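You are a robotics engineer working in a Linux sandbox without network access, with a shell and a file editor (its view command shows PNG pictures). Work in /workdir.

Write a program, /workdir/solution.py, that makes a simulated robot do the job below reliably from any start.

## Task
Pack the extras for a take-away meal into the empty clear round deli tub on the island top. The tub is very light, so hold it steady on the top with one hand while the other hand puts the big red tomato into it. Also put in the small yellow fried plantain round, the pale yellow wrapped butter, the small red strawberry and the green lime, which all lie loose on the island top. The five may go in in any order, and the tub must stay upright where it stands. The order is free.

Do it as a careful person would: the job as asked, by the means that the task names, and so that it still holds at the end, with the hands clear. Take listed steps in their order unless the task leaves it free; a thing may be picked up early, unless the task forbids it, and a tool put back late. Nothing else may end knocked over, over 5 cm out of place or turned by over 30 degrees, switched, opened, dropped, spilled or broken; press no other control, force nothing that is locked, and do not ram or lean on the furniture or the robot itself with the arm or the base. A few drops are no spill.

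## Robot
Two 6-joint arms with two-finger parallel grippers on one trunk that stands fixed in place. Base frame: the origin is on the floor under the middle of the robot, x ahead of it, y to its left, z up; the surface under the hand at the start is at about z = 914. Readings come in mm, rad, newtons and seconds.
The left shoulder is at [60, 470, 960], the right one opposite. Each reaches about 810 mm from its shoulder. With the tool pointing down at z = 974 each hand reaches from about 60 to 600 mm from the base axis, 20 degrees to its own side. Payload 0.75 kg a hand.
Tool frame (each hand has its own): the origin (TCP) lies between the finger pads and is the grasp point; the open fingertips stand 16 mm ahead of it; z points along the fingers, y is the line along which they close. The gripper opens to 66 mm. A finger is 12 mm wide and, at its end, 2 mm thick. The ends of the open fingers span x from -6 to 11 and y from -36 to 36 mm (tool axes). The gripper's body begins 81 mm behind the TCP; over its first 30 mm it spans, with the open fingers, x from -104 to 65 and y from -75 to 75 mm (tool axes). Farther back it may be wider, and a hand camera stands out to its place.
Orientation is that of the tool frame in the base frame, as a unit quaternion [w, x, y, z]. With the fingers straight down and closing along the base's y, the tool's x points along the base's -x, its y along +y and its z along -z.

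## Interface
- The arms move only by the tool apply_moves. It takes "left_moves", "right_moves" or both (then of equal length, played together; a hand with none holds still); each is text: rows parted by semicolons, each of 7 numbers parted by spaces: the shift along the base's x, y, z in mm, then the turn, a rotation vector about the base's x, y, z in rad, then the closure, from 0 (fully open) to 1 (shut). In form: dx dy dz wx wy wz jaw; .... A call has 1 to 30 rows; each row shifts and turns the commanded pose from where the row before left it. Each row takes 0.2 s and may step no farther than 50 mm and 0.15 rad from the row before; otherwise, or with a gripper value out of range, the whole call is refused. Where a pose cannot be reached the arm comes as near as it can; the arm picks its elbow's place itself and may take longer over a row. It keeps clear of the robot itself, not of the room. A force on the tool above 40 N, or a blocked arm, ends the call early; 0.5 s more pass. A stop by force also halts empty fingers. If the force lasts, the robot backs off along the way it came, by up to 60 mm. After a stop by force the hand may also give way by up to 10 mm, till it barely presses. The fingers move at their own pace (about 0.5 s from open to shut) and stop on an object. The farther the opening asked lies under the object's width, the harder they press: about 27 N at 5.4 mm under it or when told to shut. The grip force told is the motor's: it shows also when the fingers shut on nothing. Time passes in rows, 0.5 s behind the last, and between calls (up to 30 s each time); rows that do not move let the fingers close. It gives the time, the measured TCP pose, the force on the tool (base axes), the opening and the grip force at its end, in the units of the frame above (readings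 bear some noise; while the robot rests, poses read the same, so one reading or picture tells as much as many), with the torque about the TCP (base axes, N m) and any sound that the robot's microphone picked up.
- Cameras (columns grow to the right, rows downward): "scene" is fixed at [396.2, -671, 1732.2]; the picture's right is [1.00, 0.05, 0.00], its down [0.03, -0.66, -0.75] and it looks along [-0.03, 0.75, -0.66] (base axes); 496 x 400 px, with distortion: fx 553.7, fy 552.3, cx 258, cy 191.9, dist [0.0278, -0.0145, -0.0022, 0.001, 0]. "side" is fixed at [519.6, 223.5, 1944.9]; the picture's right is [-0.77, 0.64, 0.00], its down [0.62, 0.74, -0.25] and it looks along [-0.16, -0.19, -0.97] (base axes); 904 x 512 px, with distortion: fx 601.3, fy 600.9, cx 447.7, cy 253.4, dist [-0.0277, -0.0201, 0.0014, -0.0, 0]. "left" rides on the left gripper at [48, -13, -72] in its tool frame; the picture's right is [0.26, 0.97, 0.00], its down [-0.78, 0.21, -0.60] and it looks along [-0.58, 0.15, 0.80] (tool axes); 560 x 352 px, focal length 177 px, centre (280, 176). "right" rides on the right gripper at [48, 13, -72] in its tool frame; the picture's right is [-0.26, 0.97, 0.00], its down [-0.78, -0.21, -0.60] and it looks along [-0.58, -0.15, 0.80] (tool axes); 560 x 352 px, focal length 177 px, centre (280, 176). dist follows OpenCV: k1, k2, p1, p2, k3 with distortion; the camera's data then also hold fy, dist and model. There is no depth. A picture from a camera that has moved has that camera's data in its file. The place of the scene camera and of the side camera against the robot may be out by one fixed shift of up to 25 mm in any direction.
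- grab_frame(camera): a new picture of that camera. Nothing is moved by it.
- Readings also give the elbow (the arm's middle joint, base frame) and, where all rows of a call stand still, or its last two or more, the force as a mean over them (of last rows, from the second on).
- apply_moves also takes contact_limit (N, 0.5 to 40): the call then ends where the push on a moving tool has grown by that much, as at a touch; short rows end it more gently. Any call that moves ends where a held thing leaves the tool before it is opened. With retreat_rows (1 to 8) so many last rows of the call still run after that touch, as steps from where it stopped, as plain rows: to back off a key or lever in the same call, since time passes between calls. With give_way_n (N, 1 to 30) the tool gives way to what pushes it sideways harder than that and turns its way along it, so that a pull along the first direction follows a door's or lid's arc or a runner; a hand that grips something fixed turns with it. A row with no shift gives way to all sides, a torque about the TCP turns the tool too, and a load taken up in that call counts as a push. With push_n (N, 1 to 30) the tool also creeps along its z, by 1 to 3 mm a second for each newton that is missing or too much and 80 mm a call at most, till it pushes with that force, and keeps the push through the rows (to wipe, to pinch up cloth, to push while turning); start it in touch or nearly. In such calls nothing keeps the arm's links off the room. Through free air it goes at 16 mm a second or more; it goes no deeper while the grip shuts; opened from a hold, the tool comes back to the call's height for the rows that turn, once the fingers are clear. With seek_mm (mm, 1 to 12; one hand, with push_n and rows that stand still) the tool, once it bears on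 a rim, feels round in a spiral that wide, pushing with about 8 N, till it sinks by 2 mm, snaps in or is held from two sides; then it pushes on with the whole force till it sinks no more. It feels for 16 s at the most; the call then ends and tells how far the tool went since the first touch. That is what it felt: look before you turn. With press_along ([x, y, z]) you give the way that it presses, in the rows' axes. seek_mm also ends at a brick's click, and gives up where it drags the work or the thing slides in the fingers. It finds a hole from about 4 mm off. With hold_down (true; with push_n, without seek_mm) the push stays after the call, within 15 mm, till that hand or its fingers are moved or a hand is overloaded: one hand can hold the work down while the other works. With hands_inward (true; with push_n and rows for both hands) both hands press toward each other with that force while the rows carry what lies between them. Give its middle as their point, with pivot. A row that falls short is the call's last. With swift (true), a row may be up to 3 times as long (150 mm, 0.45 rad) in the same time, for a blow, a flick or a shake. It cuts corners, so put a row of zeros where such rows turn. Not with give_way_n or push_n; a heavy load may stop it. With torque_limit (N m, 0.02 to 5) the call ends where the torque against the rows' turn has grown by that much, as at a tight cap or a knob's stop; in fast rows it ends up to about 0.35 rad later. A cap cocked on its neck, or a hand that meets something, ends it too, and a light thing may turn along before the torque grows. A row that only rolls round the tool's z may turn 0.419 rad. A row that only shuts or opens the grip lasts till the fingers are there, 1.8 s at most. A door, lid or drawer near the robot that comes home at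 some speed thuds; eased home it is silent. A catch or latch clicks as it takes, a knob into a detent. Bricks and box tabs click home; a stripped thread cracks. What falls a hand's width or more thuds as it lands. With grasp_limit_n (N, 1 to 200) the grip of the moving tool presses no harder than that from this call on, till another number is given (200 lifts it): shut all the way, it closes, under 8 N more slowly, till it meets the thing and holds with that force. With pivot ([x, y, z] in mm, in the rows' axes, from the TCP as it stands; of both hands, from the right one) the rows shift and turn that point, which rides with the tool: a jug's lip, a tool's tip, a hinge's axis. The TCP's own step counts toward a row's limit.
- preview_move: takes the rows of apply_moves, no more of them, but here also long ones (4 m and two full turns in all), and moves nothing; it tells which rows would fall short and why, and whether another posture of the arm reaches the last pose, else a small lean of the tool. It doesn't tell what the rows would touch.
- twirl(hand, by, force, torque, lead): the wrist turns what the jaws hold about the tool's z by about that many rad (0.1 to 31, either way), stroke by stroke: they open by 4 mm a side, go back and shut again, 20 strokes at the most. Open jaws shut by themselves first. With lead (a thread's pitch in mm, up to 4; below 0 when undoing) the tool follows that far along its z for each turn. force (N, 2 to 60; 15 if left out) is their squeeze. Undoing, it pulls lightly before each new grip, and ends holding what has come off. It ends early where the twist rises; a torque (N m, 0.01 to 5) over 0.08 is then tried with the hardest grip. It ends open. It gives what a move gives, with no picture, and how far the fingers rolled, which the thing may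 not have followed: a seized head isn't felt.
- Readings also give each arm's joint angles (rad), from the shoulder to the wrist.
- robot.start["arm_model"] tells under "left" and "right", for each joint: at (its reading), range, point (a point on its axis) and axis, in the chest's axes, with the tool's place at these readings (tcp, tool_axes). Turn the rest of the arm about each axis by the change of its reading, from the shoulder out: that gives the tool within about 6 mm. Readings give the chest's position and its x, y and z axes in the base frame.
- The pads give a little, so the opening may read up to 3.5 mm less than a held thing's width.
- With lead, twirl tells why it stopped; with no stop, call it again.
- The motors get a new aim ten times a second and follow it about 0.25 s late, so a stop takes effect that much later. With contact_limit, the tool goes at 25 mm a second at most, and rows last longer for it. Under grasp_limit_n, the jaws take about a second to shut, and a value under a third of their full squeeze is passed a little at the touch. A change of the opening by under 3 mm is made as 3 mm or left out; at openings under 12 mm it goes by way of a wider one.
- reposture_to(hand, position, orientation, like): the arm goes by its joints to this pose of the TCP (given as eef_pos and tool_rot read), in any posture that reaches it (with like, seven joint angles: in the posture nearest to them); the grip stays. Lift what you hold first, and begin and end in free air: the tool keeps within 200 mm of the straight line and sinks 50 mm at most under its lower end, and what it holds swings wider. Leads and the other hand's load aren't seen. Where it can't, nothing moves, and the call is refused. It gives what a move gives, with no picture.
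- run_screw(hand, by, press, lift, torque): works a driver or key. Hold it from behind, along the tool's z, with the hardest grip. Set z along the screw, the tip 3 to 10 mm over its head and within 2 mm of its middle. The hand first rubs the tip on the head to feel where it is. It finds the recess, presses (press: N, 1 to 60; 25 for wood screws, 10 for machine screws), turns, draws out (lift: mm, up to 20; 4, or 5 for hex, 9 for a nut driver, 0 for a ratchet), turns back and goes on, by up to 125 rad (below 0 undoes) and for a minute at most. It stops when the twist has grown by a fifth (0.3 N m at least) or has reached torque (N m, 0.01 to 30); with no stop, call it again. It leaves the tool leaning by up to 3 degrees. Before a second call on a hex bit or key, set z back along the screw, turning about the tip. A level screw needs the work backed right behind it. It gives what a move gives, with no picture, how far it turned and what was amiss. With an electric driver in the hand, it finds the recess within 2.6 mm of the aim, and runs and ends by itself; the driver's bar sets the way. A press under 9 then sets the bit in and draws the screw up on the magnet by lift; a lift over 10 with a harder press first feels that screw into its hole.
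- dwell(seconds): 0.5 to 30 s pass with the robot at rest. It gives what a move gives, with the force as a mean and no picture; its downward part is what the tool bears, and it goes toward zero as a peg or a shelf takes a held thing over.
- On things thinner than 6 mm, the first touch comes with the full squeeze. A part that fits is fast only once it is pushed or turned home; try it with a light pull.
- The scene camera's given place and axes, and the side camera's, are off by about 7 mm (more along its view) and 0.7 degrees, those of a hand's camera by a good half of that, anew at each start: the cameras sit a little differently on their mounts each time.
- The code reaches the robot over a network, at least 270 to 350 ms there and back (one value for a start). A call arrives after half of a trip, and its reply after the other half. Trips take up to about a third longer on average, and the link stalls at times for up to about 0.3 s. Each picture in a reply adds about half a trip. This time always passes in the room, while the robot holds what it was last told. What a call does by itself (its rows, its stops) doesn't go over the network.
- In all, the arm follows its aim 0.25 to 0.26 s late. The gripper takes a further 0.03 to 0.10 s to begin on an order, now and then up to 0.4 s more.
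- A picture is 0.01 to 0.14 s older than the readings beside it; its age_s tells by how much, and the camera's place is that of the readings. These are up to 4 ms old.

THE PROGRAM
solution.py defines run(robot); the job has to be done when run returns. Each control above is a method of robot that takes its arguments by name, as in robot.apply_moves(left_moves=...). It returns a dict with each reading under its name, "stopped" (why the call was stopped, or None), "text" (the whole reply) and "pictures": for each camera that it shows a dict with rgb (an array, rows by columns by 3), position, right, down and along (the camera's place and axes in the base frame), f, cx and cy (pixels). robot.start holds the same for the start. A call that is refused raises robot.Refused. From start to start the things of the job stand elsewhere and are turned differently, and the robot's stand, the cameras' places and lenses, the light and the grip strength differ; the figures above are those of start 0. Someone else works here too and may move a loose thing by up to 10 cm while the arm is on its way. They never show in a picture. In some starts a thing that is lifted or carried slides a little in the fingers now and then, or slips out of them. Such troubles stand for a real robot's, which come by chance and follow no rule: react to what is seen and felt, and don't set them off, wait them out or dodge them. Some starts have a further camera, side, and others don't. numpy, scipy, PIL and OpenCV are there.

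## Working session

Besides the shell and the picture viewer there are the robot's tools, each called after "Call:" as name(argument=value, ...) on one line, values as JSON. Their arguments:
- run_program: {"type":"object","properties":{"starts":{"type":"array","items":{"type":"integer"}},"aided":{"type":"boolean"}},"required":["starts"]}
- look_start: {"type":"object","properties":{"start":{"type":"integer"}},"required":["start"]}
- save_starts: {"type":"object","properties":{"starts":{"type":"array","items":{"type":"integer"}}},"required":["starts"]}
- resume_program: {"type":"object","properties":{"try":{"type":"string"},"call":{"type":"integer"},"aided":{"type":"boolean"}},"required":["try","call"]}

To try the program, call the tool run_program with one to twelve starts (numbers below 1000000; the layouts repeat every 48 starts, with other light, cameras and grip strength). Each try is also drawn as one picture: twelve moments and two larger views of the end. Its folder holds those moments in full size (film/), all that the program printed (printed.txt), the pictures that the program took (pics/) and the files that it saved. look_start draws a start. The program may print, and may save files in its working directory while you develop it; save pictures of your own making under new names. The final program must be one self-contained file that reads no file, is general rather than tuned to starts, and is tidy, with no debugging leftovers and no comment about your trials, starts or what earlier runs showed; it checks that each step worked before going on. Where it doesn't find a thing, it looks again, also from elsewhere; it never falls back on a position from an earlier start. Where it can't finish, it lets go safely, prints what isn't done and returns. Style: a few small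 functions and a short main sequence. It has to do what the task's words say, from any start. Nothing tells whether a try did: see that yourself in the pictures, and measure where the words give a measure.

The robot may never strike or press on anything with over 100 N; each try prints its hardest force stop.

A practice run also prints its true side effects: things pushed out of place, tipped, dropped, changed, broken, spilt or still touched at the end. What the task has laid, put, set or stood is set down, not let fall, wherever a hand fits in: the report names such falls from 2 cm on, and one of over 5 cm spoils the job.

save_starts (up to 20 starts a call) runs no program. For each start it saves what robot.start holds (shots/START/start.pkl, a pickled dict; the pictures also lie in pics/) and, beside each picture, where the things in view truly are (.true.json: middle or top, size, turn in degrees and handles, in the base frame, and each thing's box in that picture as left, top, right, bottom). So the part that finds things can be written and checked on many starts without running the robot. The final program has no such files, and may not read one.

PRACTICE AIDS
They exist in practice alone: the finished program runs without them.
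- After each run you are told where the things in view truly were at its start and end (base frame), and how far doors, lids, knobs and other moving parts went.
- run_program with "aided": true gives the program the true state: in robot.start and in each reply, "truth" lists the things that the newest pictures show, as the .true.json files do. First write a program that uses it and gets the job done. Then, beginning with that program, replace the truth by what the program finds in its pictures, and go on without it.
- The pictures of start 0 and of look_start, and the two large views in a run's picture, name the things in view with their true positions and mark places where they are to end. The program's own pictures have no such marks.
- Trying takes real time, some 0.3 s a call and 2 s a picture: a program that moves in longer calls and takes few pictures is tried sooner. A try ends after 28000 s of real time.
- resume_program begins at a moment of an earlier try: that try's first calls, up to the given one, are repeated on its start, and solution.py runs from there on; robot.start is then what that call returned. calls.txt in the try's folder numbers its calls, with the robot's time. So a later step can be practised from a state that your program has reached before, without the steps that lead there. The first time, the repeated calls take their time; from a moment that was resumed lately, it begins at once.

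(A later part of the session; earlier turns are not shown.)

```bash
cd /workdir; sed -n 1,420p solution.py
```

```text
"""Pack a strawberry, a tomato, butter, a lime and a plantain round into a clear deli tub.

The arms' readings are too rough for the narrow tub, so the veins of the stone top serve as a map: each
picture of a hand's camera is placed on it, and that tells where the hand truly is. The foods are found by
colour and size, the tub by the rings that it draws over the veins. The five only just fit, so each is lowered
to the lowest free place by the wall. After any setback the hands are freed and the top is surveyed anew.
Lengths are in mm and angles in rad, in the base frame; a frame or pose is a 4 x 4 matrix.
"""
import itertools

import cv2
import numpy as np
from scipy.optimize import least_squares
from scipy.spatial.transform import Rotation

TOP = 914.0                                   # height of the island top
MAP_X, MAP_Y = 150, -650                      # first cell of the map, which has 1 mm a cell and its rows along x
MAP_ROWS, MAP_COLS = 700, 1300
UP = np.array([0.0, 0.0, 1.0])
STRETCHED, REACH = 606, 578                   # shoulder to wrist with the arm straight, and as far as is used
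WRIST = 200                                   # wrist to TCP
FLOOR, RIM = TOP + 5, TOP + 78                # the tub
FOOT_RADIUS, RIM_RADIUS, WALL = 44, 55, 3     # its outline and the thickness of its wall
ON_TOP = np.array([15, 15, 1, 0.1, 0.1, 3])   # doubt in the place (mm) and turn (rad) of a food
IN_TUB = np.array([12, 12, 12, 0.8, 0.8, 0.8])
TALLEST = TOP + 62                            # no loose food stands higher
TOUR = [(270, 120, 1120, 0.15), (410, 110, 1110, 0.35), (490, 200, 1100, 0.55), (290, 340, 1120, 0.15)]   # with leans
HOPELESS = 30                                 # a plan that costs more is not tried


class Setback(Exception):
    """A step did not work."""


# ---------------------------------------------------------------- geometry

def turn(vector):
    return Rotation.from_rotvec(vector).as_matrix()


def turn_of(matrix):
    return Rotation.from_matrix(matrix).as_rotvec()


def pose(place, axes):
    result = np.zeros(np.shape(axes)[:-2] + (4, 4))
    result[..., :3, :3], result[..., :3, 3], result[..., 3, 3] = axes, place, 1
    return result


def raised(frame, height):
    return pose(frame[..., :3, 3] + np.multiply.outer(height, UP), frame[..., :3, :3])


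def apart(frame, other):
    """The level distance between two frames."""
    return np.linalg.norm(frame[:2, 3] - other[:2, 3])


def step_between(frame, other):
    """The shift and the turn from one frame to the other."""
    return np.r_[other[:3, 3] - frame[:3, 3], turn_of(other[:3, :3] @ frame[:3, :3].T)]


def placed(frame, points):
    """Points given in a frame, or in each of many, in the base frame."""
    return points @ np.swapaxes(frame[..., :3, :3], -1, -2) + frame[..., None, :3, 3]


def tool_axes(angles):
    """Fingers down, yawed by the third angle and leaned toward x and y by the first two."""
    angles = np.asarray(angles, float)
    return turn(angles[..., [1, 0, 2]] * [1, -1, 0]) @ turn(angles * UP) * [-1, 1, -1]


def tool_angles(axes):
    """The inverse of tool_axes."""
    lean = axes[:2, 2] / np.sinc(np.arccos(np.clip(-axes[2, 2], -1, 1)) / np.pi)
    side = turn([-lean[1], lean[0], 0]) @ axes[:, 1]
    return np.r_[lean, np.arctan2(-side[0], side[1])]


def yaw_of(frames):
    return np.arctan2(-frames[:, 0, 1], frames[:, 1, 1])


def circle(count):
    angles = 2 * np.pi * np.arange(count) / count
    return np.c_[np.cos(angles), np.sin(angles)]


def search(cost, low, high):
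    """The values between these bounds with the least cost, and that cost."""
    random, low, high = np.random.default_rng(0), np.array(low, float), np.array(high, float)
    tries = random.uniform(low, high, (8, 300, len(low)))
    costs = np.concatenate([cost(batch) for batch in tries])
    best, least = np.vstack(tries)[costs.argsort()[:24]], np.sort(costs)[:24]
    for spread in np.geomspace(0.08, 0.004, 24):
        tries = np.clip(best + spread * (high - low) * random.normal(size=(10, *best.shape)), low, high)
        costs = np.vstack([cost(np.vstack(tries)).reshape(10, -1), least])
        best, least = np.concatenate([tries, best[None]])[costs.argmin(0), np.arange(24)], costs.min(0)
    return best[least.argmin()], least.min()


# ---------------------------------------------------------------- pictures

def blurred(image, mask, sigma):
    """A blur that draws only on the pixels of the mask."""
    return cv2.GaussianBlur(image * mask, (0, 0), sigma) / (cv2.GaussianBlur(mask, (0, 0), sigma) + 1e-4)


def despeckled(mask, size):
    return cv2.morphologyEx(np.uint8(mask), cv2.MORPH_OPEN, np.ones((size, size)))


def grown(mask, size):
    return cv2.dilate(mask, np.ones((size, size))) > 0


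def warped(image, warp, shape):
    return cv2.warpPerspective(image, warp, shape[::-1], flags=cv2.INTER_LINEAR | cv2.WARP_INVERSE_MAP)


class View:
    """A picture, its camera's pose and what each pixel shows."""

    def __init__(self, picture):
        self.lens = np.array([[picture["f"], 0, picture["cx"] - 0.5],
                              [0, picture.get("fy", picture["f"]), picture["cy"] - 0.5], [0, 0, 1]])
        self.rgb = cv2.undistort(np.ascontiguousarray(picture["rgb"]), self.lens,
                                 np.array(picture.get("dist", [0] * 5), float))
        axes = turn(turn_of(np.c_[picture["right"], picture["down"], picture["along"]]))
        self.pose = pose(picture["position"], axes)
        soft = cv2.GaussianBlur(self.rgb.astype(np.float32), (0, 0), 0.9)
        level = soft.mean(2)
        low, high = np.percentile(level[level > 0.5 * np.percentile(level, 95)], [30, 80])
        white = np.median(soft[(level >= low) & (level <= high)], 0)
        light, a, b = cv2.split(cv2.cvtColor(np.minimum(0.75 * soft / white, 1), cv2.COLOR_RGB2LAB))
        self.chroma, self.hue = np.hypot(a, b), np.degrees(np.arctan2(b, a))
        self.dark = despeckled((light < 42) & (self.chroma < 14), 5)
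        self.cream = despeckled((b - a > 4.5) & (self.hue > 88) & (self.chroma < 13) & ~grown(self.dark, 5), 3)
        coloured = despeckled((self.chroma > 13) | (b - a > 7), 3)
        self.stone = np.uint8(~grown(self.dark | coloured, 7))
        self.grey = np.log(self.rgb.astype(np.float32).mean(2) + 8)

    def pixels(self, points):
        seen = (points - self.pose[:3, 3]) @ self.pose[:3, :3] @ self.lens.T
        return seen[..., :2] / np.maximum(seen[..., 2:], 1e-3)

    def rays(self, pixels):
        rays = np.c_[pixels, np.ones(len(pixels))] @ np.linalg.inv(self.lens).T @ self.pose[:3, :3].T
        return rays / np.linalg.norm(rays, axis=1)[:, None]

    def ground(self, pixels, height=TOP):
        rays = self.rays(pixels)
        return self.pose[:3, 3] + rays * (height - self.pose[2, 3]) / rays[:, 2:]

    def flat(self, step=1):
        """The picture laid onto the top as map cells, and a weight for each cell."""
        x, y = np.ogrid[MAP_X:MAP_X + MAP_ROWS:step, MAP_Y:MAP_Y + MAP_COLS:step]
        eye, axes = self.pose[:3, 3], self.pose[:3, :3]
        warp = self.lens @ axes.T @ np.c_[[0, step, 0], [step, 0, 0], [MAP_X, MAP_Y, TOP] - eye]
        grey, stone = (warped(image, warp, (x.size, y.size)) for image in (self.grey, self.stone))
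        depth = (x - eye[0]) * axes[0, 2] + (y - eye[1]) * axes[1, 2] + (TOP - eye[2]) * axes[2, 2]
        grain = depth ** 2 / self.lens[0, 0] / (eye[2] - TOP)
        usable = (depth > 10) & (grain < 5) & (np.hypot(x - eye[0], y - eye[1]) < 3 * (eye[2] - TOP))
        return grey, np.float32(stone * usable / np.maximum(grain, 1.5) ** 2)


def match_patches(image, mask, reference, known, half, reach, stride):
    """Cells of the image and where their patches lie in the reference."""
    size = 2 * half + 1
    enough = (cv2.blur(mask, (size, size)) > 0.8) & (cv2.blur(known, (size, size)) > 0.5)
    padded = np.pad(reference, reach)
    pairs = []
    for i, j in np.argwhere(enough[half:-half:stride, half:-half:stride]) * stride:
        fit = cv2.matchTemplate(padded[i:i + size + 2 * reach, j:j + size + 2 * reach],
                                image[i:i + size, j:j + size], cv2.TM_CCORR_NORMED)
        _, best, _, (u, v) = cv2.minMaxLoc(fit)
        if best > 0.55 and 0 < u < 2 * reach and 0 < v < 2 * reach:
            before, after = fit[[v - 1, v], [u, u - 1]], fit[[v + 1, v], [u, u + 1]]
            peak = np.array([v, u]) + (after - before) / (2 * (2 * best - after - before) + 1e-9)
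            pairs.append([[i, j], [i, j] + peak - reach])
    return np.reshape(pairs, (-1, 2, 2)) + half


def nudged(frame, change):
    """A frame shifted and turned; the turn is given in mm at a lever of 200 mm."""
    return pose(frame[:3, 3] + change[:3], turn(change[3:] / 200) @ frame[:3, :3])


class TopMap:
    """The veins of the stone top, by which any picture of it can be placed."""

    def __init__(self):
        self.total = np.zeros((MAP_ROWS, MAP_COLS), np.float32)
        self.weight = np.zeros((MAP_ROWS, MAP_COLS), np.float32)
        self.bare = np.zeros((MAP_ROWS, MAP_COLS), np.uint8)

    def add(self, view):
        grey, weight = view.flat()
        mask = np.float32(weight > 0)
        weight = weight * cv2.blur(mask, (15, 15)) ** 4
        self.total += weight * (grey - blurred(grey, mask, 25))
        self.weight += weight
        self.known = np.float32(self.weight > 0)
        self.grey = self.total / (self.weight + 1e-9)
        self.veins = (blurred(self.grey, self.known, 1.2) - blurred(self.grey, self.known, 6)) * self.known

    def place(self, view, doubt=90):
        """Correct the view's pose; gives its matched pixels and their places, or None."""
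        guess = view.pose
        for step, half, reach, stride, slack in ((2, 12, doubt // 2, 8, 5), (1, 18, 10, 16, 1.5), (1, 16, 4, 14, 1)):
            grey, weight = view.flat(step)
            mask = np.float32(weight > 0)
            veins = (blurred(grey, mask, max(1.2 / step, 0.9)) - blurred(grey, mask, 6 / step)) * mask
            reference = cv2.resize(self.veins, None, fx=1 / step, fy=1 / step, interpolation=cv2.INTER_AREA)
            pairs = match_patches(veins, mask, reference, self.known[::step, ::step], half, reach, stride)
            pairs = step * pairs + [MAP_X, MAP_Y]
            agree = cv2.findHomography(pairs[:, 0], pairs[:, 1], cv2.RANSAC, slack)[1] if len(pairs) > 11 else None
            if agree is None or agree.sum() < (12 if step > 1 else 30):
                view.pose = guess
                return None
            seen, places = np.insert(pairs[agree.ravel() > 0], 2, TOP, axis=2).transpose(1, 0, 2)
            pixels, before = view.pixels(seen), view.pose

            def misfit(change):
                view.pose = nudged(before, change)
                return np.r_[(view.ground(pixels) - places)[:, :2].ravel(), change / 40]

            misfit(least_squares(misfit, np.zeros(6), loss="soft_l1", f_scale=0.5).x)
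        for i, j in np.int32(places[:, :2] - [MAP_X, MAP_Y]):
            self.bare[i - 15:i + 15, j - 15:j + 15] = 1
        return pixels, places


def adjust(scene, views, matches, read_places):
    """Fit the scene camera's pose so that the hand views agree with it and with the arms' readings."""
    pairs = [(pixels[::1 + len(pixels) // 120], scene.pixels(places[::1 + len(pixels) // 120]))
             for pixels, places in matches]
    cameras = [scene, *views]
    before = [camera.pose for camera in cameras]

    def misfit(changes):
        for camera, frame, change in zip(cameras, before, changes.reshape(-1, 6)):
            camera.pose = nudged(frame, change)
        return np.concatenate([(view.pixels(scene.ground(other)) - own).ravel()
                               for view, (own, other) in zip(views, pairs)]
                              + [(view.pose[:3, 3] - place) / 8 for view, place in zip(views, read_places)]
                              + [changes[:3] / 40])

    misfit(least_squares(misfit, np.zeros(6 * len(cameras)), loss="soft_l1").x)


# ---------------------------------------------------------------- arms

class Arm:
    """One arm: its kinematics, the lag of its soft joints and where its hand truly is."""

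    JOINTS = [0, 1, 3, 4, 5, 6]
    SAG = np.array([0, 48, 35, 0, -80, 0]) * 1e-6         # rad for each mm of lever
    FRICTION = np.array([3, 3, 7, 3.7, 5.5, 3.5]) * 1e-3  # rad
    LOAD_FRICTION = np.array([0, 30, 9, 0, 0, 0]) * 1e-6  # rad for each mm of lever

    def __init__(self, robot, side):
        self.robot, self.side = robot, side
        model, chest = robot.start["arm_model"][side], np.array(robot.start["chest position"])
        self.home, self.limits, self.points, self.axes = (
            np.array(model[key])[self.JOINTS] for key in ("at", "range", "point", "axis"))
        self.points = self.points + chest
        self.shoulder = self.points[1]
        self.home_pose = pose(model["tcp"] + chest, turn(turn_of(np.transpose(model["tool_axes"]))))
        self.slack = np.zeros(6)       # for each joint, the side from which its friction is taken up
        self.jaw, self.force = 0.0, 5
        self.error = np.eye(4)         # the true pose against the one read
        self.outward = np.sign(self.shoulder[1])
        self.load = self.grip = None   # the food in the hand, and its frame in tool axes
        self.note(robot.start)
        first = View(robot.start["pictures"][side])
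        self.mount = self.told_mount = np.linalg.inv(self.read) @ first.pose
        self.brightest = first.rgb.max(2)
        self.fit_mount(first)

    def note(self, reply):
        """Take over the readings of a reply."""
        axes = Rotation.from_quat(np.roll(reply[self.side + "_tool_rot"], -1)).as_matrix()
        self.read = pose(reply[self.side + "_eef_pos"], axes)
        self.joints = self.solve(self.read, np.array(reply[self.side + "_joint angles"])[self.JOINTS])
        self.width = reply[self.side + "_gripper_width"]

    def true(self, frame):
        return pose(frame[..., :3, 3] + self.error[:3, 3], frame[..., :3, :3] @ self.error[:3, :3])

    def as_read(self, frame):
        return pose(frame[..., :3, 3] - self.error[:3, 3], frame[..., :3, :3] @ self.error[:3, :3].T)

    @property
    def pose(self):
        return self.true(self.read)

    def forward(self, joints):
        """The tool's pose at these joint angles, and its Jacobian."""
        frame, axes, points = np.eye(4), [], []
        for spin, axis, point in zip(turn(self.axes * (joints - self.home)[:, None]), self.axes, self.points):
            axes.append(frame[:3, :3] @ axis)
            points.append(frame[:3, :3] @ point + frame[:3, 3])
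            frame = frame @ pose(point - spin @ point, spin)
        frame = frame @ self.home_pose
        return frame, np.vstack([np.cross(axes, frame[:3, 3] - points).T, 200 * np.transpose(axes)])

    def solve(self, target, joints, fine=False):
        """The joint angles for a pose. Fine moves leave the shoulder still and lean the tool a little instead."""
        weights = np.repeat([1, 0.15 if fine else 1], 3)
        for _ in range(40):
            frame, jacobian = self.forward(joints)
            miss = weights * np.repeat([1, 200], 3) * step_between(frame, target)
            jacobian = weights[:, None] * jacobian * [1, not fine, 1, 1, 1, 1]
            step = np.linalg.solve(jacobian.T @ jacobian + 4 * np.eye(6), jacobian.T @ miss)
            joints = np.clip(joints + step * 0.3 / max(np.abs(step).max(), 0.3), *self.limits.T)
            if np.abs(step).max() < 1e-4:
                break
        return joints

    def lag(self, joints):
        """How far each joint sags under its command, and how far its friction lets it trail."""
        lever = self.forward(joints)[1][2]
        return self.SAG * lever, self.FRICTION + self.LOAD_FRICTION * np.abs(lever)

    def aim(self, joints):
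        """The command that leaves the soft joints at these angles."""
        sag, band = self.lag(joints)
        return self.forward(joints + sag + self.slack * band)[0]

    def strain(self, frames):
        """How far poses lie beyond the arm's reach or its wrist's easy range; 0 within them."""
        frames = self.as_read(frames)
        wrist = frames[:, :3, 3] - WRIST * frames[:, :3, 2] - self.shoulder
        span = np.linalg.norm(wrist, axis=1)
        side = np.cross(UP, wrist) / np.hypot(*wrist.T[:2])[:, None]
        stoop = turn(side * np.arccos(np.minimum(span / STRETCHED, 1))[:, None])
        forearm = np.einsum("nij,nj->ni", stoop, wrist) / span[:, None]
        hinge = np.cross(forearm, frames[:, :3, 2])
        bend = np.arccos(np.clip((forearm * frames[:, :3, 2]).sum(1), -1, 1))
        twist = np.arctan2((hinge * np.cross(forearm, side)).sum(1), (hinge * side).sum(1))
        roll = np.arctan2((hinge * frames[:, :3, 0]).sum(1), (hinge * frames[:, :3, 1]).sum(1))
        roll += 2 * np.pi * np.round((np.arctan2(wrist[:, 1], wrist[:, 0]) - yaw_of(frames) - roll) / (2 * np.pi))
        beyond = np.maximum([0.35 - bend, bend - 2.1, np.abs(twist) - 1.3, np.abs(roll) - 2.8], 0)
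        return np.maximum(span - REACH, 0) + np.maximum(220 - span, 0) + 100 * beyond.sum(0)

    def within_reach(self, frame):
        """The pose, leaned away from the shoulder as far as the arm's length asks."""
        place, axes = self.as_read(frame)[:3, 3], self.as_read(frame)[:3, :3]
        span, spin = np.linalg.norm(place - self.shoulder), np.cross(axes[:, 2], place - self.shoulder)
        allowed = np.arccos(np.clip((span ** 2 + WRIST ** 2 - (REACH + 2) ** 2) / (2 * WRIST * span), -1, 1))
        excess = max(np.arccos(axes[:, 2] @ (place - self.shoulder) / span) - allowed, 0)
        return self.true(pose(place, turn(excess * spin / np.linalg.norm(spin)) @ axes))

    def path(self, end, pace):
        """Poses on the straight way from here to the end, so many mm apart."""
        ends = np.array([np.r_[frame[:3, 3], tool_angles(frame[:3, :3])] for frame in (self.pose, end)])
        change = ends[1] - ends[0]
        steps = np.linspace(*ends, 2 + int(max(np.linalg.norm(change[:3]) / pace, np.linalg.norm(change[3:]) / 0.1)))
        return [self.within_reach(frame) for frame in pose(steps[1:, :3], tool_axes(steps[1:, 3:]))]

    def rows(self, target, pace, fine):
        """The rows that lead to a pose, with the joints' lag allowed for."""
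        joints, aims = self.joints, [self.aim(self.joints)]
        for frame in self.path(target, min(pace, 16) if self.load else pace):
            before, joints = joints, self.solve(self.as_read(frame), joints, fine)
            self.slack = np.clip(self.slack + (joints - before) / 0.003, -1, 1) * [1, not fine, 1, 1, 1, 1]
            aims.append(self.aim(joints))
        return [step_between(last, aim) for last, aim in zip(aims, aims[1:])]

    def move(self, target, pace=30, fine=False):
        """Go straight to a pose, by so many mm a row. Friction alone can stop a stretched arm; it then goes on."""
        for _ in range(4):
            stopped = self.send(self.rows(target, pace, fine))
            if not stopped:
                return
            if np.linalg.norm(self.read[:3] @ [0, 0, -WRIST, 1] - self.shoulder) < 530:
                break
        raise Setback(stopped)

    def rise(self, height, **options):
        if height > 2:
            self.move(raised(self.pose, height), **options)

    def hover(self, target, height=28):
        """Come to a place above a pose from which fine moves reach it."""
        above = self.solve(self.as_read(raised(target, height)), self.solve(self.as_read(target), self.joints), True)
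        self.move(self.true(self.forward(above)[0]), 20)

    def lower(self, target, press=12):
        """Come down on a pose, or press by so many mm on what is in the way; gives the height that is left."""
        left, pressed = self.pose[2, 3] - target[2, 3], 0
        for _ in range(8):
            if pressed > press or left < 2.5 and apart(self.pose, target) < 2.5:
                break
            step = min(9, press + 2 - pressed)
            before, asked = left, (left - step) * (left > step + 2)
            self.move(raised(target, asked), 7, True)
            left = self.pose[2, 3] - target[2, 3]
            pressed = max(left - asked, 0) + pressed * (before - left < 3)
        if pressed > max(press, 8):
            self.send([np.r_[(pressed - 8) * UP, 0, 0, 0]])
        return left

    def send(self, rows, **options):
        """Play rows; gives why they were stopped, if they were."""
        lines = []
        for row in rows:
            parts = int(max(np.linalg.norm(row[:3]) / 49, np.linalg.norm(row[3:]) / 0.145)) + 1
            lines += [" ".join(f"{value:.5f}" for value in (*row / parts, self.jaw))] * parts
        for first in range(0, len(lines), 30):
            try:
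                reply = self.robot.apply_moves(**{self.side + "_moves": ";".join(lines[first:first + 30])}, **options)
            except self.robot.Refused as refusal:
                raise Setback(refusal) from None
            self.note(reply)
            if reply["stopped"]:
```

```bash
cd /workdir; sed -n 420,800p solution.py
```

```text
            if reply["stopped"]:
                self.slack = np.clip(-np.divide(*self.lag(self.joints)), -1, 1)
                if "left the tool" in reply["stopped"]:
                    food, self.load = self.load, None
                    raise Setback(f"the {food.name if food else 'tub'} slipped from the fingers")
                return reply["stopped"]

    def open_to(self, width):
        for force in (12, 14, 17):
            if width == 66 and 62.9 < self.width < 65.5:   # the jaws make no step under 3 mm, so they take a run-up
                self.jaw = 0.12
                self.send([np.zeros(6)], grasp_limit_n=force)
        self.jaw = float(np.clip(1 - width / 66, 0, 1))
        self.send([np.zeros(6)], grasp_limit_n=self.force)

    def fit_mount(self, view):
        """Place the camera on the hand by the corners of the open fingertips."""
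        self.brightest = np.maximum(self.brightest, view.rgb.max(2))
        near = np.sign(self.mount[1, 3])
        tips = np.array([[8, 33.5 * near, 16], [8, -33.5 * near, 16]])
        before, view.pose = view.pose, self.told_mount
        found = []
        for pixel, way in zip(view.pixels(tips), ([-near, -1], [0.3 * near, -1])):
            corner = np.int32(pixel) - 30
            patch = cv2.resize(self.brightest[corner[1]:corner[1] + 76, corner[0]:corner[0] + 60], None, fx=4, fy=4)
            dark = np.uint8(patch < np.mean(np.percentile(patch, [2, 85])))
            _, labels, stats, _ = cv2.connectedComponentsWithStats(dark)
            finger = np.argwhere(labels == 1 + stats[1:, 4].argmax())[:, ::-1]
            found.append(corner + (finger[finger @ way > (finger @ way).max() - 1.5].mean(0) + 0.5) / 4 - 0.5)
        rays = view.rays(np.array(found))
        across = np.eye(3) - rays[:, :, None] * rays[:, None, :]
        place = np.linalg.lstsq(across.sum(0), np.einsum("nij,nj->i", across, tips), rcond=None)[0]
        if np.linalg.norm(place - self.told_mount[:3, 3]) < 20:
            self.mount = pose(place, self.mount[:3, :3])
        view.pose = before

    def snap(self):
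        """A picture of the hand's camera."""
        view = View(self.robot.grab_frame(camera=self.side)["pictures"][self.side])
        if self.width > 65.5:
            self.fit_mount(view)
        view.pose = self.pose @ self.mount
        return view

    def trust(self, view):
        """Correct the readings by a picture that was placed on the map."""
        hand = view.pose @ np.linalg.inv(self.mount)
        self.error = pose(hand[:3, 3] - self.read[:3, 3], self.read[:3, :3].T @ hand[:3, :3])


# ---------------------------------------------------------------- finding things

def on_map(frame):
    return 0 < frame[0, 3] - MAP_X < MAP_ROWS and 0 < frame[1, 3] - MAP_Y < MAP_COLS


def over_tub(frame, tub):
    return np.linalg.norm(frame[:2, 3] - tub) < RIM_RADIUS - 8 and frame[2, 3] < RIM + 50


class Food:
    """One of the five, as an ellipsoid of known size and colour."""

    def __init__(self, name, half, hues, chroma, flat, depth, force, radius, snug):
        self.name, self.half, self.hues, self.chroma = name, np.array(half), hues, chroma
        self.flat = flat                           # its underside, from round (0) to flat (1)
        self.in_hand = np.array([1.5, 0, depth])   # where its middle is held, in tool axes
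        self.force = force                         # the grip that holds it without harm, N
        self.radius = radius                       # how far from the tub's axis its middle may be let go
        self.snug = snug                           # how far lying low in the tub counts over being let go low
        self.oblong = half[1] > 1.2 * half[0]      # then it takes the least room on end, its thin side to the wall
        self.pale = chroma < 10                    # then its brightest faces show hardly any colour
        self.frame, self.packed, self.tries, self.lookalikes = None, False, 0, []

    def mask(self, view):
        return despeckled((view.hue > self.hues[0]) & (view.hue < self.hues[1]) & (view.chroma > self.chroma), 3)

    def offness(self, frame, view, rays):
        """How far rays pass from the middle; 1 is on the outline."""
        rays = rays @ frame[:3, :3] / self.half
        eye = (view.pose[:3, 3] - frame[:3, 3]) @ frame[:3, :3] / self.half
        along = np.minimum(rays @ eye, 0)
        return np.sqrt(np.maximum(eye @ eye - along ** 2 / (rays ** 2).sum(-1), 0))

    def agreement(self, frame, views):
        """Near 1 where the views show its colour inside this outline and none around it."""
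        total = weight = 0.0
        for view in views:
            pixels = np.argwhere(view.dark[::3, ::3] == 0) * 3
            off, own = self.offness(frame, view, view.rays(pixels[:, ::-1])), self.mask(view)[tuple(pixels.T)]
            inside, around = own[off < 0.75], own[(off > 1.25) & (off < 1.6)]
            if len(inside) > 1 and len(around) > 1:
                share = min(np.sqrt(len(inside) / 20), 1)
                total, weight = total + share * (inside.mean() - around.mean()), weight + share
        return total / (weight + 0.1 * len(views))

    def sightings(self, views, tub):
        """Frames on the top or in the tub that fit a patch of its colour, each with its agreement."""
        for view in views:
            _, _, stats, middles = cv2.connectedComponentsWithStats(self.mask(view))
            for (area, middle), height in itertools.product(zip(stats[1:, 4], middles[1:]), (0, 20, 40, 60)):
                frame = pose(view.ground(middle[None], TOP + self.half[2] + height)[0], np.eye(3))
                sight = frame[:3, 3] - view.pose[:3, 3]
                depth = max(sight @ view.pose[:3, 2], 0)
                radius = np.sqrt(area / np.pi * depth ** 3 / np.linalg.norm(sight)) / view.lens[0, 0]
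                beside = on_map(frame) and np.linalg.norm(frame[:2, 3] - tub) > FOOT_RADIUS + self.half[0] - 4
                if (0.7 < radius / self.half.mean() < 1.35 and (over_tub(frame, tub) or beside and not height)
                        and all(apart(frame, other) > 40 for other in self.lookalikes)):
                    yield frame, self.agreement(frame, views)

    def note_lookalikes(self, views, tub):
        """Remember other things of its colour and size, so as never to take one of them for it."""
        self.lookalikes = [frame for frame, agreement in self.sightings(views, tub)
                           if agreement > 0.45 and apart(frame, self.frame) > 130 and not over_tub(frame, tub)]

    def strayed(self, views, tub):
        """Whether the views show it outside the tub."""
        return any(agreement > 0.6 and not over_tub(frame, tub) for frame, agreement in self.sightings(views, tub))

    def find(self, views, tub):
        """Find it anew, or where it was last; gives whether the views show it."""
        frame, around = self.frame, tub if self.frame is None else self.frame[:2, 3]
        found, agreement = max(self.sightings(views, tub), default=(None, 0),
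                               key=lambda seen: seen[1] - np.linalg.norm(seen[0][:2, 3] - around) / 2000)
        if agreement > (0.4 if frame is None else max(self.agreement(frame, views) + 0.15, 0.4)):
            frame = found
        if frame is not None and over_tub(frame, tub):
            frame = self.fit([frame], views, IN_TUB)
        elif frame is not None:
            upright = pose([*frame[:2, 3], TOP + self.half[2]], np.eye(3))
            toppled = pose([*frame[:2, 3], TOP + self.half[0]], turn([0, np.pi / 2, 0]))
            frame = self.fit([upright, toppled] if self.tries > 1 else [upright], views, ON_TOP)
        seen = frame is not None and self.agreement(frame, views) > 0.33
        if seen or not self.packed:
            self.frame, self.packed = frame if seen else None, seen and over_tub(frame, tub)
        return seen

    def outline(self, frame, view):
        """Rays along the edge of its patch of colour, and which of them have nothing beside them that may hide it."""
        _, labels = cv2.connectedComponents(self.mask(view) | view.cream & self.pale)
        pixels = np.argwhere(labels)
        votes = labels[tuple(pixels[self.offness(frame, view, view.rays(pixels[:, ::-1])) < 1].T)]
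        if len(votes) < 12:
            return np.zeros((0, 3)), np.zeros(0, bool)
        patch = np.uint8(labels == np.bincount(votes).argmax())
        edge = cv2.findContours(patch, cv2.RETR_EXTERNAL, cv2.CHAIN_APPROX_NONE)[0][0][::2, 0]
        beneath = self.packed & (view.hue < 60)   # the red foods lie lowest in the tub
        hiding = view.dark | (view.chroma > 13) & ~beneath & ~grown(patch, 7)
        hiding = cv2.dilate(hiding, np.ones((9, 9)), borderValue=1)
        return view.rays(edge), hiding[edge[:, 1], edge[:, 0]] == 0

    def fit(self, frames, views, doubt):
        """Shift and turn one of these frames, the first by preference, onto the outlines by about the doubt."""
        outlines = [(view, *self.outline(frames[0], view)) for view in views]

        def moved(change, frame):
            return pose(frame[:3, 3] + change[:3], turn(change[3:]) @ frame[:3, :3])

        def misfit(change, frame):
            parts = [change / doubt]
            for view, rays, free in outlines:
                miss = (self.offness(moved(change, frame), view, rays) - 1) * self.half.mean()
                miss = np.where(free, miss, np.maximum(miss, 0))
                parts.append(np.arcsinh(miss / 1.5) * np.sqrt(8 / (len(miss) + 10)))
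            return np.concatenate(parts)

        fits = [(least_squares(misfit, np.r_[np.zeros(5), yaw * doubt[5] / 3], x_scale=doubt, args=[frame]), frame)
                for frame in frames for yaw in (-0.8, 0.8)]
        best, frame = min(fits, key=lambda fit: fit[0].cost * (1 if fit[1] is frames[0] else 1.2))
        return moved(best.x, frame)


def menu():
    """The five in the order of packing."""
    return [Food("strawberry", (12.5, 12.5, 12.5), (10, 60), 20, flat=0.6, depth=8, force=5, radius=40, snug=0.25),
            Food("tomato", (29, 29, 25), (10, 60), 20, flat=0.15, depth=11, force=8, radius=24, snug=0.45),
            Food("butter", (24, 36, 28), (88, 113), 7, flat=0.6, depth=3, force=11, radius=29, snug=0.8),
            Food("lime", (21.5, 23.5, 20), (113, 145), 18, flat=0, depth=8, force=8, radius=31, snug=0.8),
            Food("plantain", (19.5, 19.5, 15), (60, 93), 12, flat=1, depth=9, force=7, radius=31, snug=0.8)]


def tub_evidence(view, top):
    """For each map cell, how well a tub standing there explains where the view differs from the map."""
    grey, weight = view.flat()
    mask = np.float32((weight > 0) & (top.known > 0))
    rest = blurred(grey - top.grey, mask, 1.5)
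    sure = cv2.erode(mask, np.ones((5, 5))) / (1 + (cv2.GaussianBlur(top.veins ** 2, (0, 0), 2) / 0.04 ** 2))
    slopes = np.dstack(np.gradient(rest)) * sure[..., None]
    eye = view.pose[:3, 3] - [MAP_X, MAP_Y, TOP]
    evidence = np.zeros((MAP_ROWS, MAP_COLS), np.float32)
    for radius, height in ((RIM_RADIUS, RIM - TOP), (FOOT_RADIUS, 0)):
        grow = eye[2] / (eye[2] - height)
        warp = np.array([[grow, 0, eye[1] * (1 - grow)], [0, grow, eye[0] * (1 - grow)], [0, 0, 1]])
        level = np.pad(np.clip(warped(slopes, warp, evidence.shape), -0.012, 0.012), ((60, 60), (60, 60), (0, 0)))
        for arc in circle(80).reshape(10, 8, 2):
            edge = 0
            for way in np.float32(arc):
                i, j = np.int32(np.round(60 + radius * way))
                slope = level[i:i + MAP_ROWS, j:j + MAP_COLS]
                edge = edge + slope[..., 0] * way[0] + slope[..., 1] * way[1]
            evidence += np.maximum(edge, -0.5 * edge) / 0.04
    return evidence - cv2.blur(evidence, (25, 25))


# ---------------------------------------------------------------- planning

BODY = np.array([[[-30, -75, -98], [30, 75, -68]], [[-30, -30, -240], [30, 30, -98]],
                 [[-104, -30, -131], [-30, 30, -90]], [[30, -35, -88], [65, 35, -62]]])   # boxes in tool axes
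FINGER = np.array([[[-9, 0, 1], [11, 9, 16]], [[-16, 0, -18], [16, 17, 1]], [[-27, 0, -68], [28, 25, -18]]])
TIPS = np.array([[x, y, 16] for x in (-4, 7) for y in (-35, 35)])


def edges(box):
    lines = [np.linspace(low, high, 2 + (high - low) // 8) for low, high in box.T]
    points = np.stack(np.meshgrid(*lines), -1).reshape(-1, 3)
    return points[((points == box[0]) | (points == box[1])).sum(1) > 1]


def hand_points(width):
    """Points along the edges of the hand at this opening, in tool axes."""
    back = np.arange(0, 85, 4)
    fingers = [np.c_[x, side * (width / 2 + y), 16 - back] for side in (-1, 1) for y in (0 * back, 2 + 0.45 * back)
               for x in (np.maximum(-4 - 0.35 * back, -27), 0 * back, np.minimum(7 + 0.34 * back, 28))]
    return np.vstack(fingers + [edges(box) for box in BODY])


def skin(food, frame):
    """Points all over a food that lies at this frame."""
    up = np.linspace(-1, 1, 160)
    around, girth = 2.4 * np.arange(160), np.sqrt(1 - up ** 2)
    heights = np.clip(up + food.flat * (up - 0.65), -1, 1.2)
    return placed(frame, np.c_[girth * np.cos(around), girth * np.sin(around), heights] * food.half)


def relief(tub, foods):
    """For each map cell, the height of what stands there."""
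    x, y = np.ogrid[MAP_X:MAP_X + MAP_ROWS, MAP_Y:MAP_Y + MAP_COLS]
    radii = [FOOT_RADIUS - WALL, RIM_RADIUS - WALL, RIM_RADIUS + 2, RIM_RADIUS + 2.1]
    heights = np.interp(np.hypot(x - tub[0], y - tub[1]), radii, [FLOOR, RIM, RIM, TOP])
    for food in foods:
        form = food.frame[:3, :3] / food.half ** 2 @ food.frame[:3, :3].T
        dx, dy = x - food.frame[0, 3], y - food.frame[1, 3]
        slant = form[2, 0] * dx + form[2, 1] * dy
        bulge = slant ** 2 - form[2, 2] * (form[0, 0] * dx ** 2 + 2 * form[0, 1] * dx * dy + form[1, 1] * dy ** 2 - 1)
        heights = np.maximum(heights, (bulge > 0) * (food.frame[2, 3] + (np.sqrt(np.abs(bulge)) - slant) / form[2, 2]))
    return np.float32(heights)


def widened(heights, margin):
    """The relief with everything grown sideways by the margin."""
    return cv2.dilate(heights, cv2.getStructuringElement(cv2.MORPH_ELLIPSE, (2 * margin + 1, 2 * margin + 1)))


def sunk(frames, points, heights):
    """For each pose, how deep the points that ride with it lie under the relief."""
    x, y, z = np.moveaxis(placed(frames, points), -1, 0)
    cells = np.int32(x - MAP_X + 0.5).clip(0, MAP_ROWS - 1), np.int32(y - MAP_Y + 0.5).clip(0, MAP_COLS - 1)
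    return (heights[cells] - z).max(-1)


def crowding(frames, points, holds, width):
    """How deep the points at these poses, or on their way down to them, reach into the room of the holding hand."""
    finger = FINGER + [0, width / 2, 0] + [[-3], [3]]
    boxes = np.vstack([BODY + [[-14], [14]], finger, finger[:, ::-1] * [1, -1, 1]])
    stages = [placed(np.float32(np.linalg.inv(holds) @ raised(frames, height)), np.float32(points[start::3]))
              for start, height in enumerate((0, 25, 60))]
    seen = np.concatenate(stages, axis=1).T.copy()
    return sum(np.minimum(seen - low, high - seen).min(0).max(0).clip(0)
               for low, high in np.float32(boxes)[..., None, None])


def awkwardness(arm, frames, rise):
    """The cost of poses from which the hand has to rise so far."""
    yaw = np.abs(yaw_of(frames))
    return (5 * (arm.strain(frames) + arm.strain(raised(frames, rise))) + 200 * np.maximum(yaw - 2.7, 0)
            + 0.7 * yaw + 12 * (1 + frames[:, 2, 2]))


def near(frame, low, high):
    """Bounds narrowed to about the lean and yaw of a pose, if one is given."""
    if frame is None:
        return low, high
    angles = tool_angles(frame[:3, :3])
    return np.r_[angles - [0.1, 0.1, 0.3], low[3:]], np.r_[angles + [0.1, 0.1, 0.3], high[3:]]


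def plan_grasp(arm, food, heights, like=None):
    """A pose with the food just behind the fingertips, and its cost. An oblong food is taken aslant, to be upended."""
    points, heights = hand_points(66), widened(heights, 7)
    belly = raised(food.frame, -food.oblong * 0.2 * food.half[2] * abs(food.frame[2, 2]))[:3, 3]

    def frames(values):
        axes = tool_axes(values)
        tool = pose(belly - axes @ food.in_hand, axes)
        return raised(tool, np.maximum(TOP + 5 - placed(tool, TIPS)[..., 2].min(-1), 0))

    def cost(values):
        tool = frames(values)
        width = 2 * np.linalg.norm(tool[:, :3, 1] @ food.frame[:3, :3] * food.half, axis=1)
        slant = np.minimum(np.abs(tool[:, :3, 2] @ food.frame[:3, 1]), 0.72)
        return (awkwardness(arm, tool, 25) + 5 * np.maximum(sunk(tool, points, heights), 0)
                + 30 * np.abs(tool[:, 2, 1]) + food.oblong * (2 * (width - 2 * food.half[0]) - 20 * slant))

    values, least = search(cost, *near(like, [-0.3, -1, -2.7], [1, 1, 2.7]))
    return frames(values), least


class Lowering:
    """Rates the ways of lowering a held food into the tub: it is to come to lie low, and by the wall."""

    LOW, HIGH = [-0.6, -1, -2.7, -1, -1], [1, 1, 2.7, 1, 1]   # leans, yaw and the place in the tub

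    def __init__(self, arm, food, grip, tub, heights):
        self.arm, self.food, self.grip, self.tub = arm, food, grip, tub
        self.load, self.hand = skin(food, grip), hand_points(2 * np.linalg.norm(grip[1, :3] * food.half) + 5)
        self.heights, self.wide = heights, widened(heights, 2)

    def frames(self, values):
        """Poses as low as they go, and the gaps that are then left under the food."""
        axes = tool_axes(values[:, :3])
        place = values[:, 3:5] / np.maximum(np.hypot(*values.T[3:5]), 1)[:, None] * self.food.radius
        tool = pose(np.c_[self.tub + place, np.zeros(len(values))] - axes @ self.grip[:3, 3], axes)
        resting = sunk(tool, self.load, self.heights)
        height = np.maximum(resting + 2, sunk(tool, self.hand, self.wide) + 1)
        return raised(tool, height), height - resting

    def cost(self, values, hold=None):
        tool, gap = self.frames(values)
        lies, out = tool @ self.grip, np.hypot(*values.T[3:5])
        cost = lies[:, 2, 3] - FLOOR - self.food.snug * gap + 2 * np.maximum(gap - 35, 0)
        cost += 2 * np.maximum(lies[:, 2, 3] - RIM - self.food.half[0], 0)   # from higher up it could roll off
        cost += 22 * np.abs(out - 0.95) + awkwardness(self.arm, tool, 25)
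        if self.food.oblong:
            facing = np.abs((lies[:, :2, 0] * values[:, 3:5]).sum(1)) / (out + 1e-6)
            cost += 30 * np.linalg.norm(lies[:, :2, 1], axis=1) + 50 * (1 - facing)
        if hold:
            cost += 5 * crowding(tool, np.vstack([self.hand, self.load]), *hold)
        return cost

    def best(self, hold=None, like=None):
        """The pose at which to let go, the gap under the food, and the cost."""
        values, least = search(lambda values: self.cost(values, hold), *near(like, self.LOW, self.HIGH))
        tool, gap = self.frames(values[None])
        return tool[0], gap[0], least


def pinches(tub, values):
    """Poses that pinch the tub's wall, by bearing, lean along the wall, and side of the camera."""
    bearing, lean, flip = values.T
    outward = np.c_[np.cos(bearing), np.sin(bearing), 0 * bearing]
    along, up = np.cross(UP, outward), 0.996 * UP + 0.09 * outward
    ahead = np.sin(lean)[:, None] * along - np.cos(lean)[:, None] * up
    closing = np.cross(along, up) * np.where(flip > 0, -1, 1)[:, None] * np.where(lean > 0, -1, 1)[:, None]
    depth, lead = 3 + 7 * np.cos(lean) ** 2, 15.5 * np.sin(lean)
    tip = np.r_[tub, RIM] + (RIM_RADIUS - 1.5) * outward - depth[:, None] * up + lead[:, None] * along
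    return pose(tip - 16 * ahead, np.stack([np.cross(closing, ahead), closing, ahead], -1))


def presses(tub, values):
    """Poses that lay the open fingers on the rim, by bearing and lean."""
    bearing, lean = values.T
    axes = tool_axes(np.c_[lean * np.cos(bearing), lean * np.sin(bearing), bearing])
    touch = np.r_[tub, RIM] - 41 * np.c_[np.cos(bearing), np.sin(bearing), 0 * bearing]
    return pose(touch - axes @ [10, 0, 5], axes)


def plan_hold(holder, lowering):
    """A hold on the tub that leaves the other hand room: its pose and opening, and the cost of both hands."""
    body, heights, plans = np.vstack([edges(box) for box in BODY]), widened(lowering.heights, 6), []
    for poses, width, low, high, extra in ((pinches, 4, [-np.pi, -1.1, -1], [np.pi, 1.1, 0.5], 0),
                                           (presses, 66, [-1.6, 1.15], [1.6, 1.35], 25)):
        def cost(values):
            holds = poses(lowering.tub, values[:, 5:])
            return (lowering.cost(values, (holds, width)) + 5 * np.maximum(sunk(holds, body, heights) + 4, 0)
                    + 5 * holder.strain(holds) + 200 * np.maximum(np.abs(yaw_of(holds)) - 2.7, 0))

        values, least = search(cost, lowering.LOW + low, lowering.HIGH + high)
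        plans.append(((poses(lowering.tub, values[None, 5:])[0], width), least + extra))
    return min(plans, key=lambda plan: plan[1])
```

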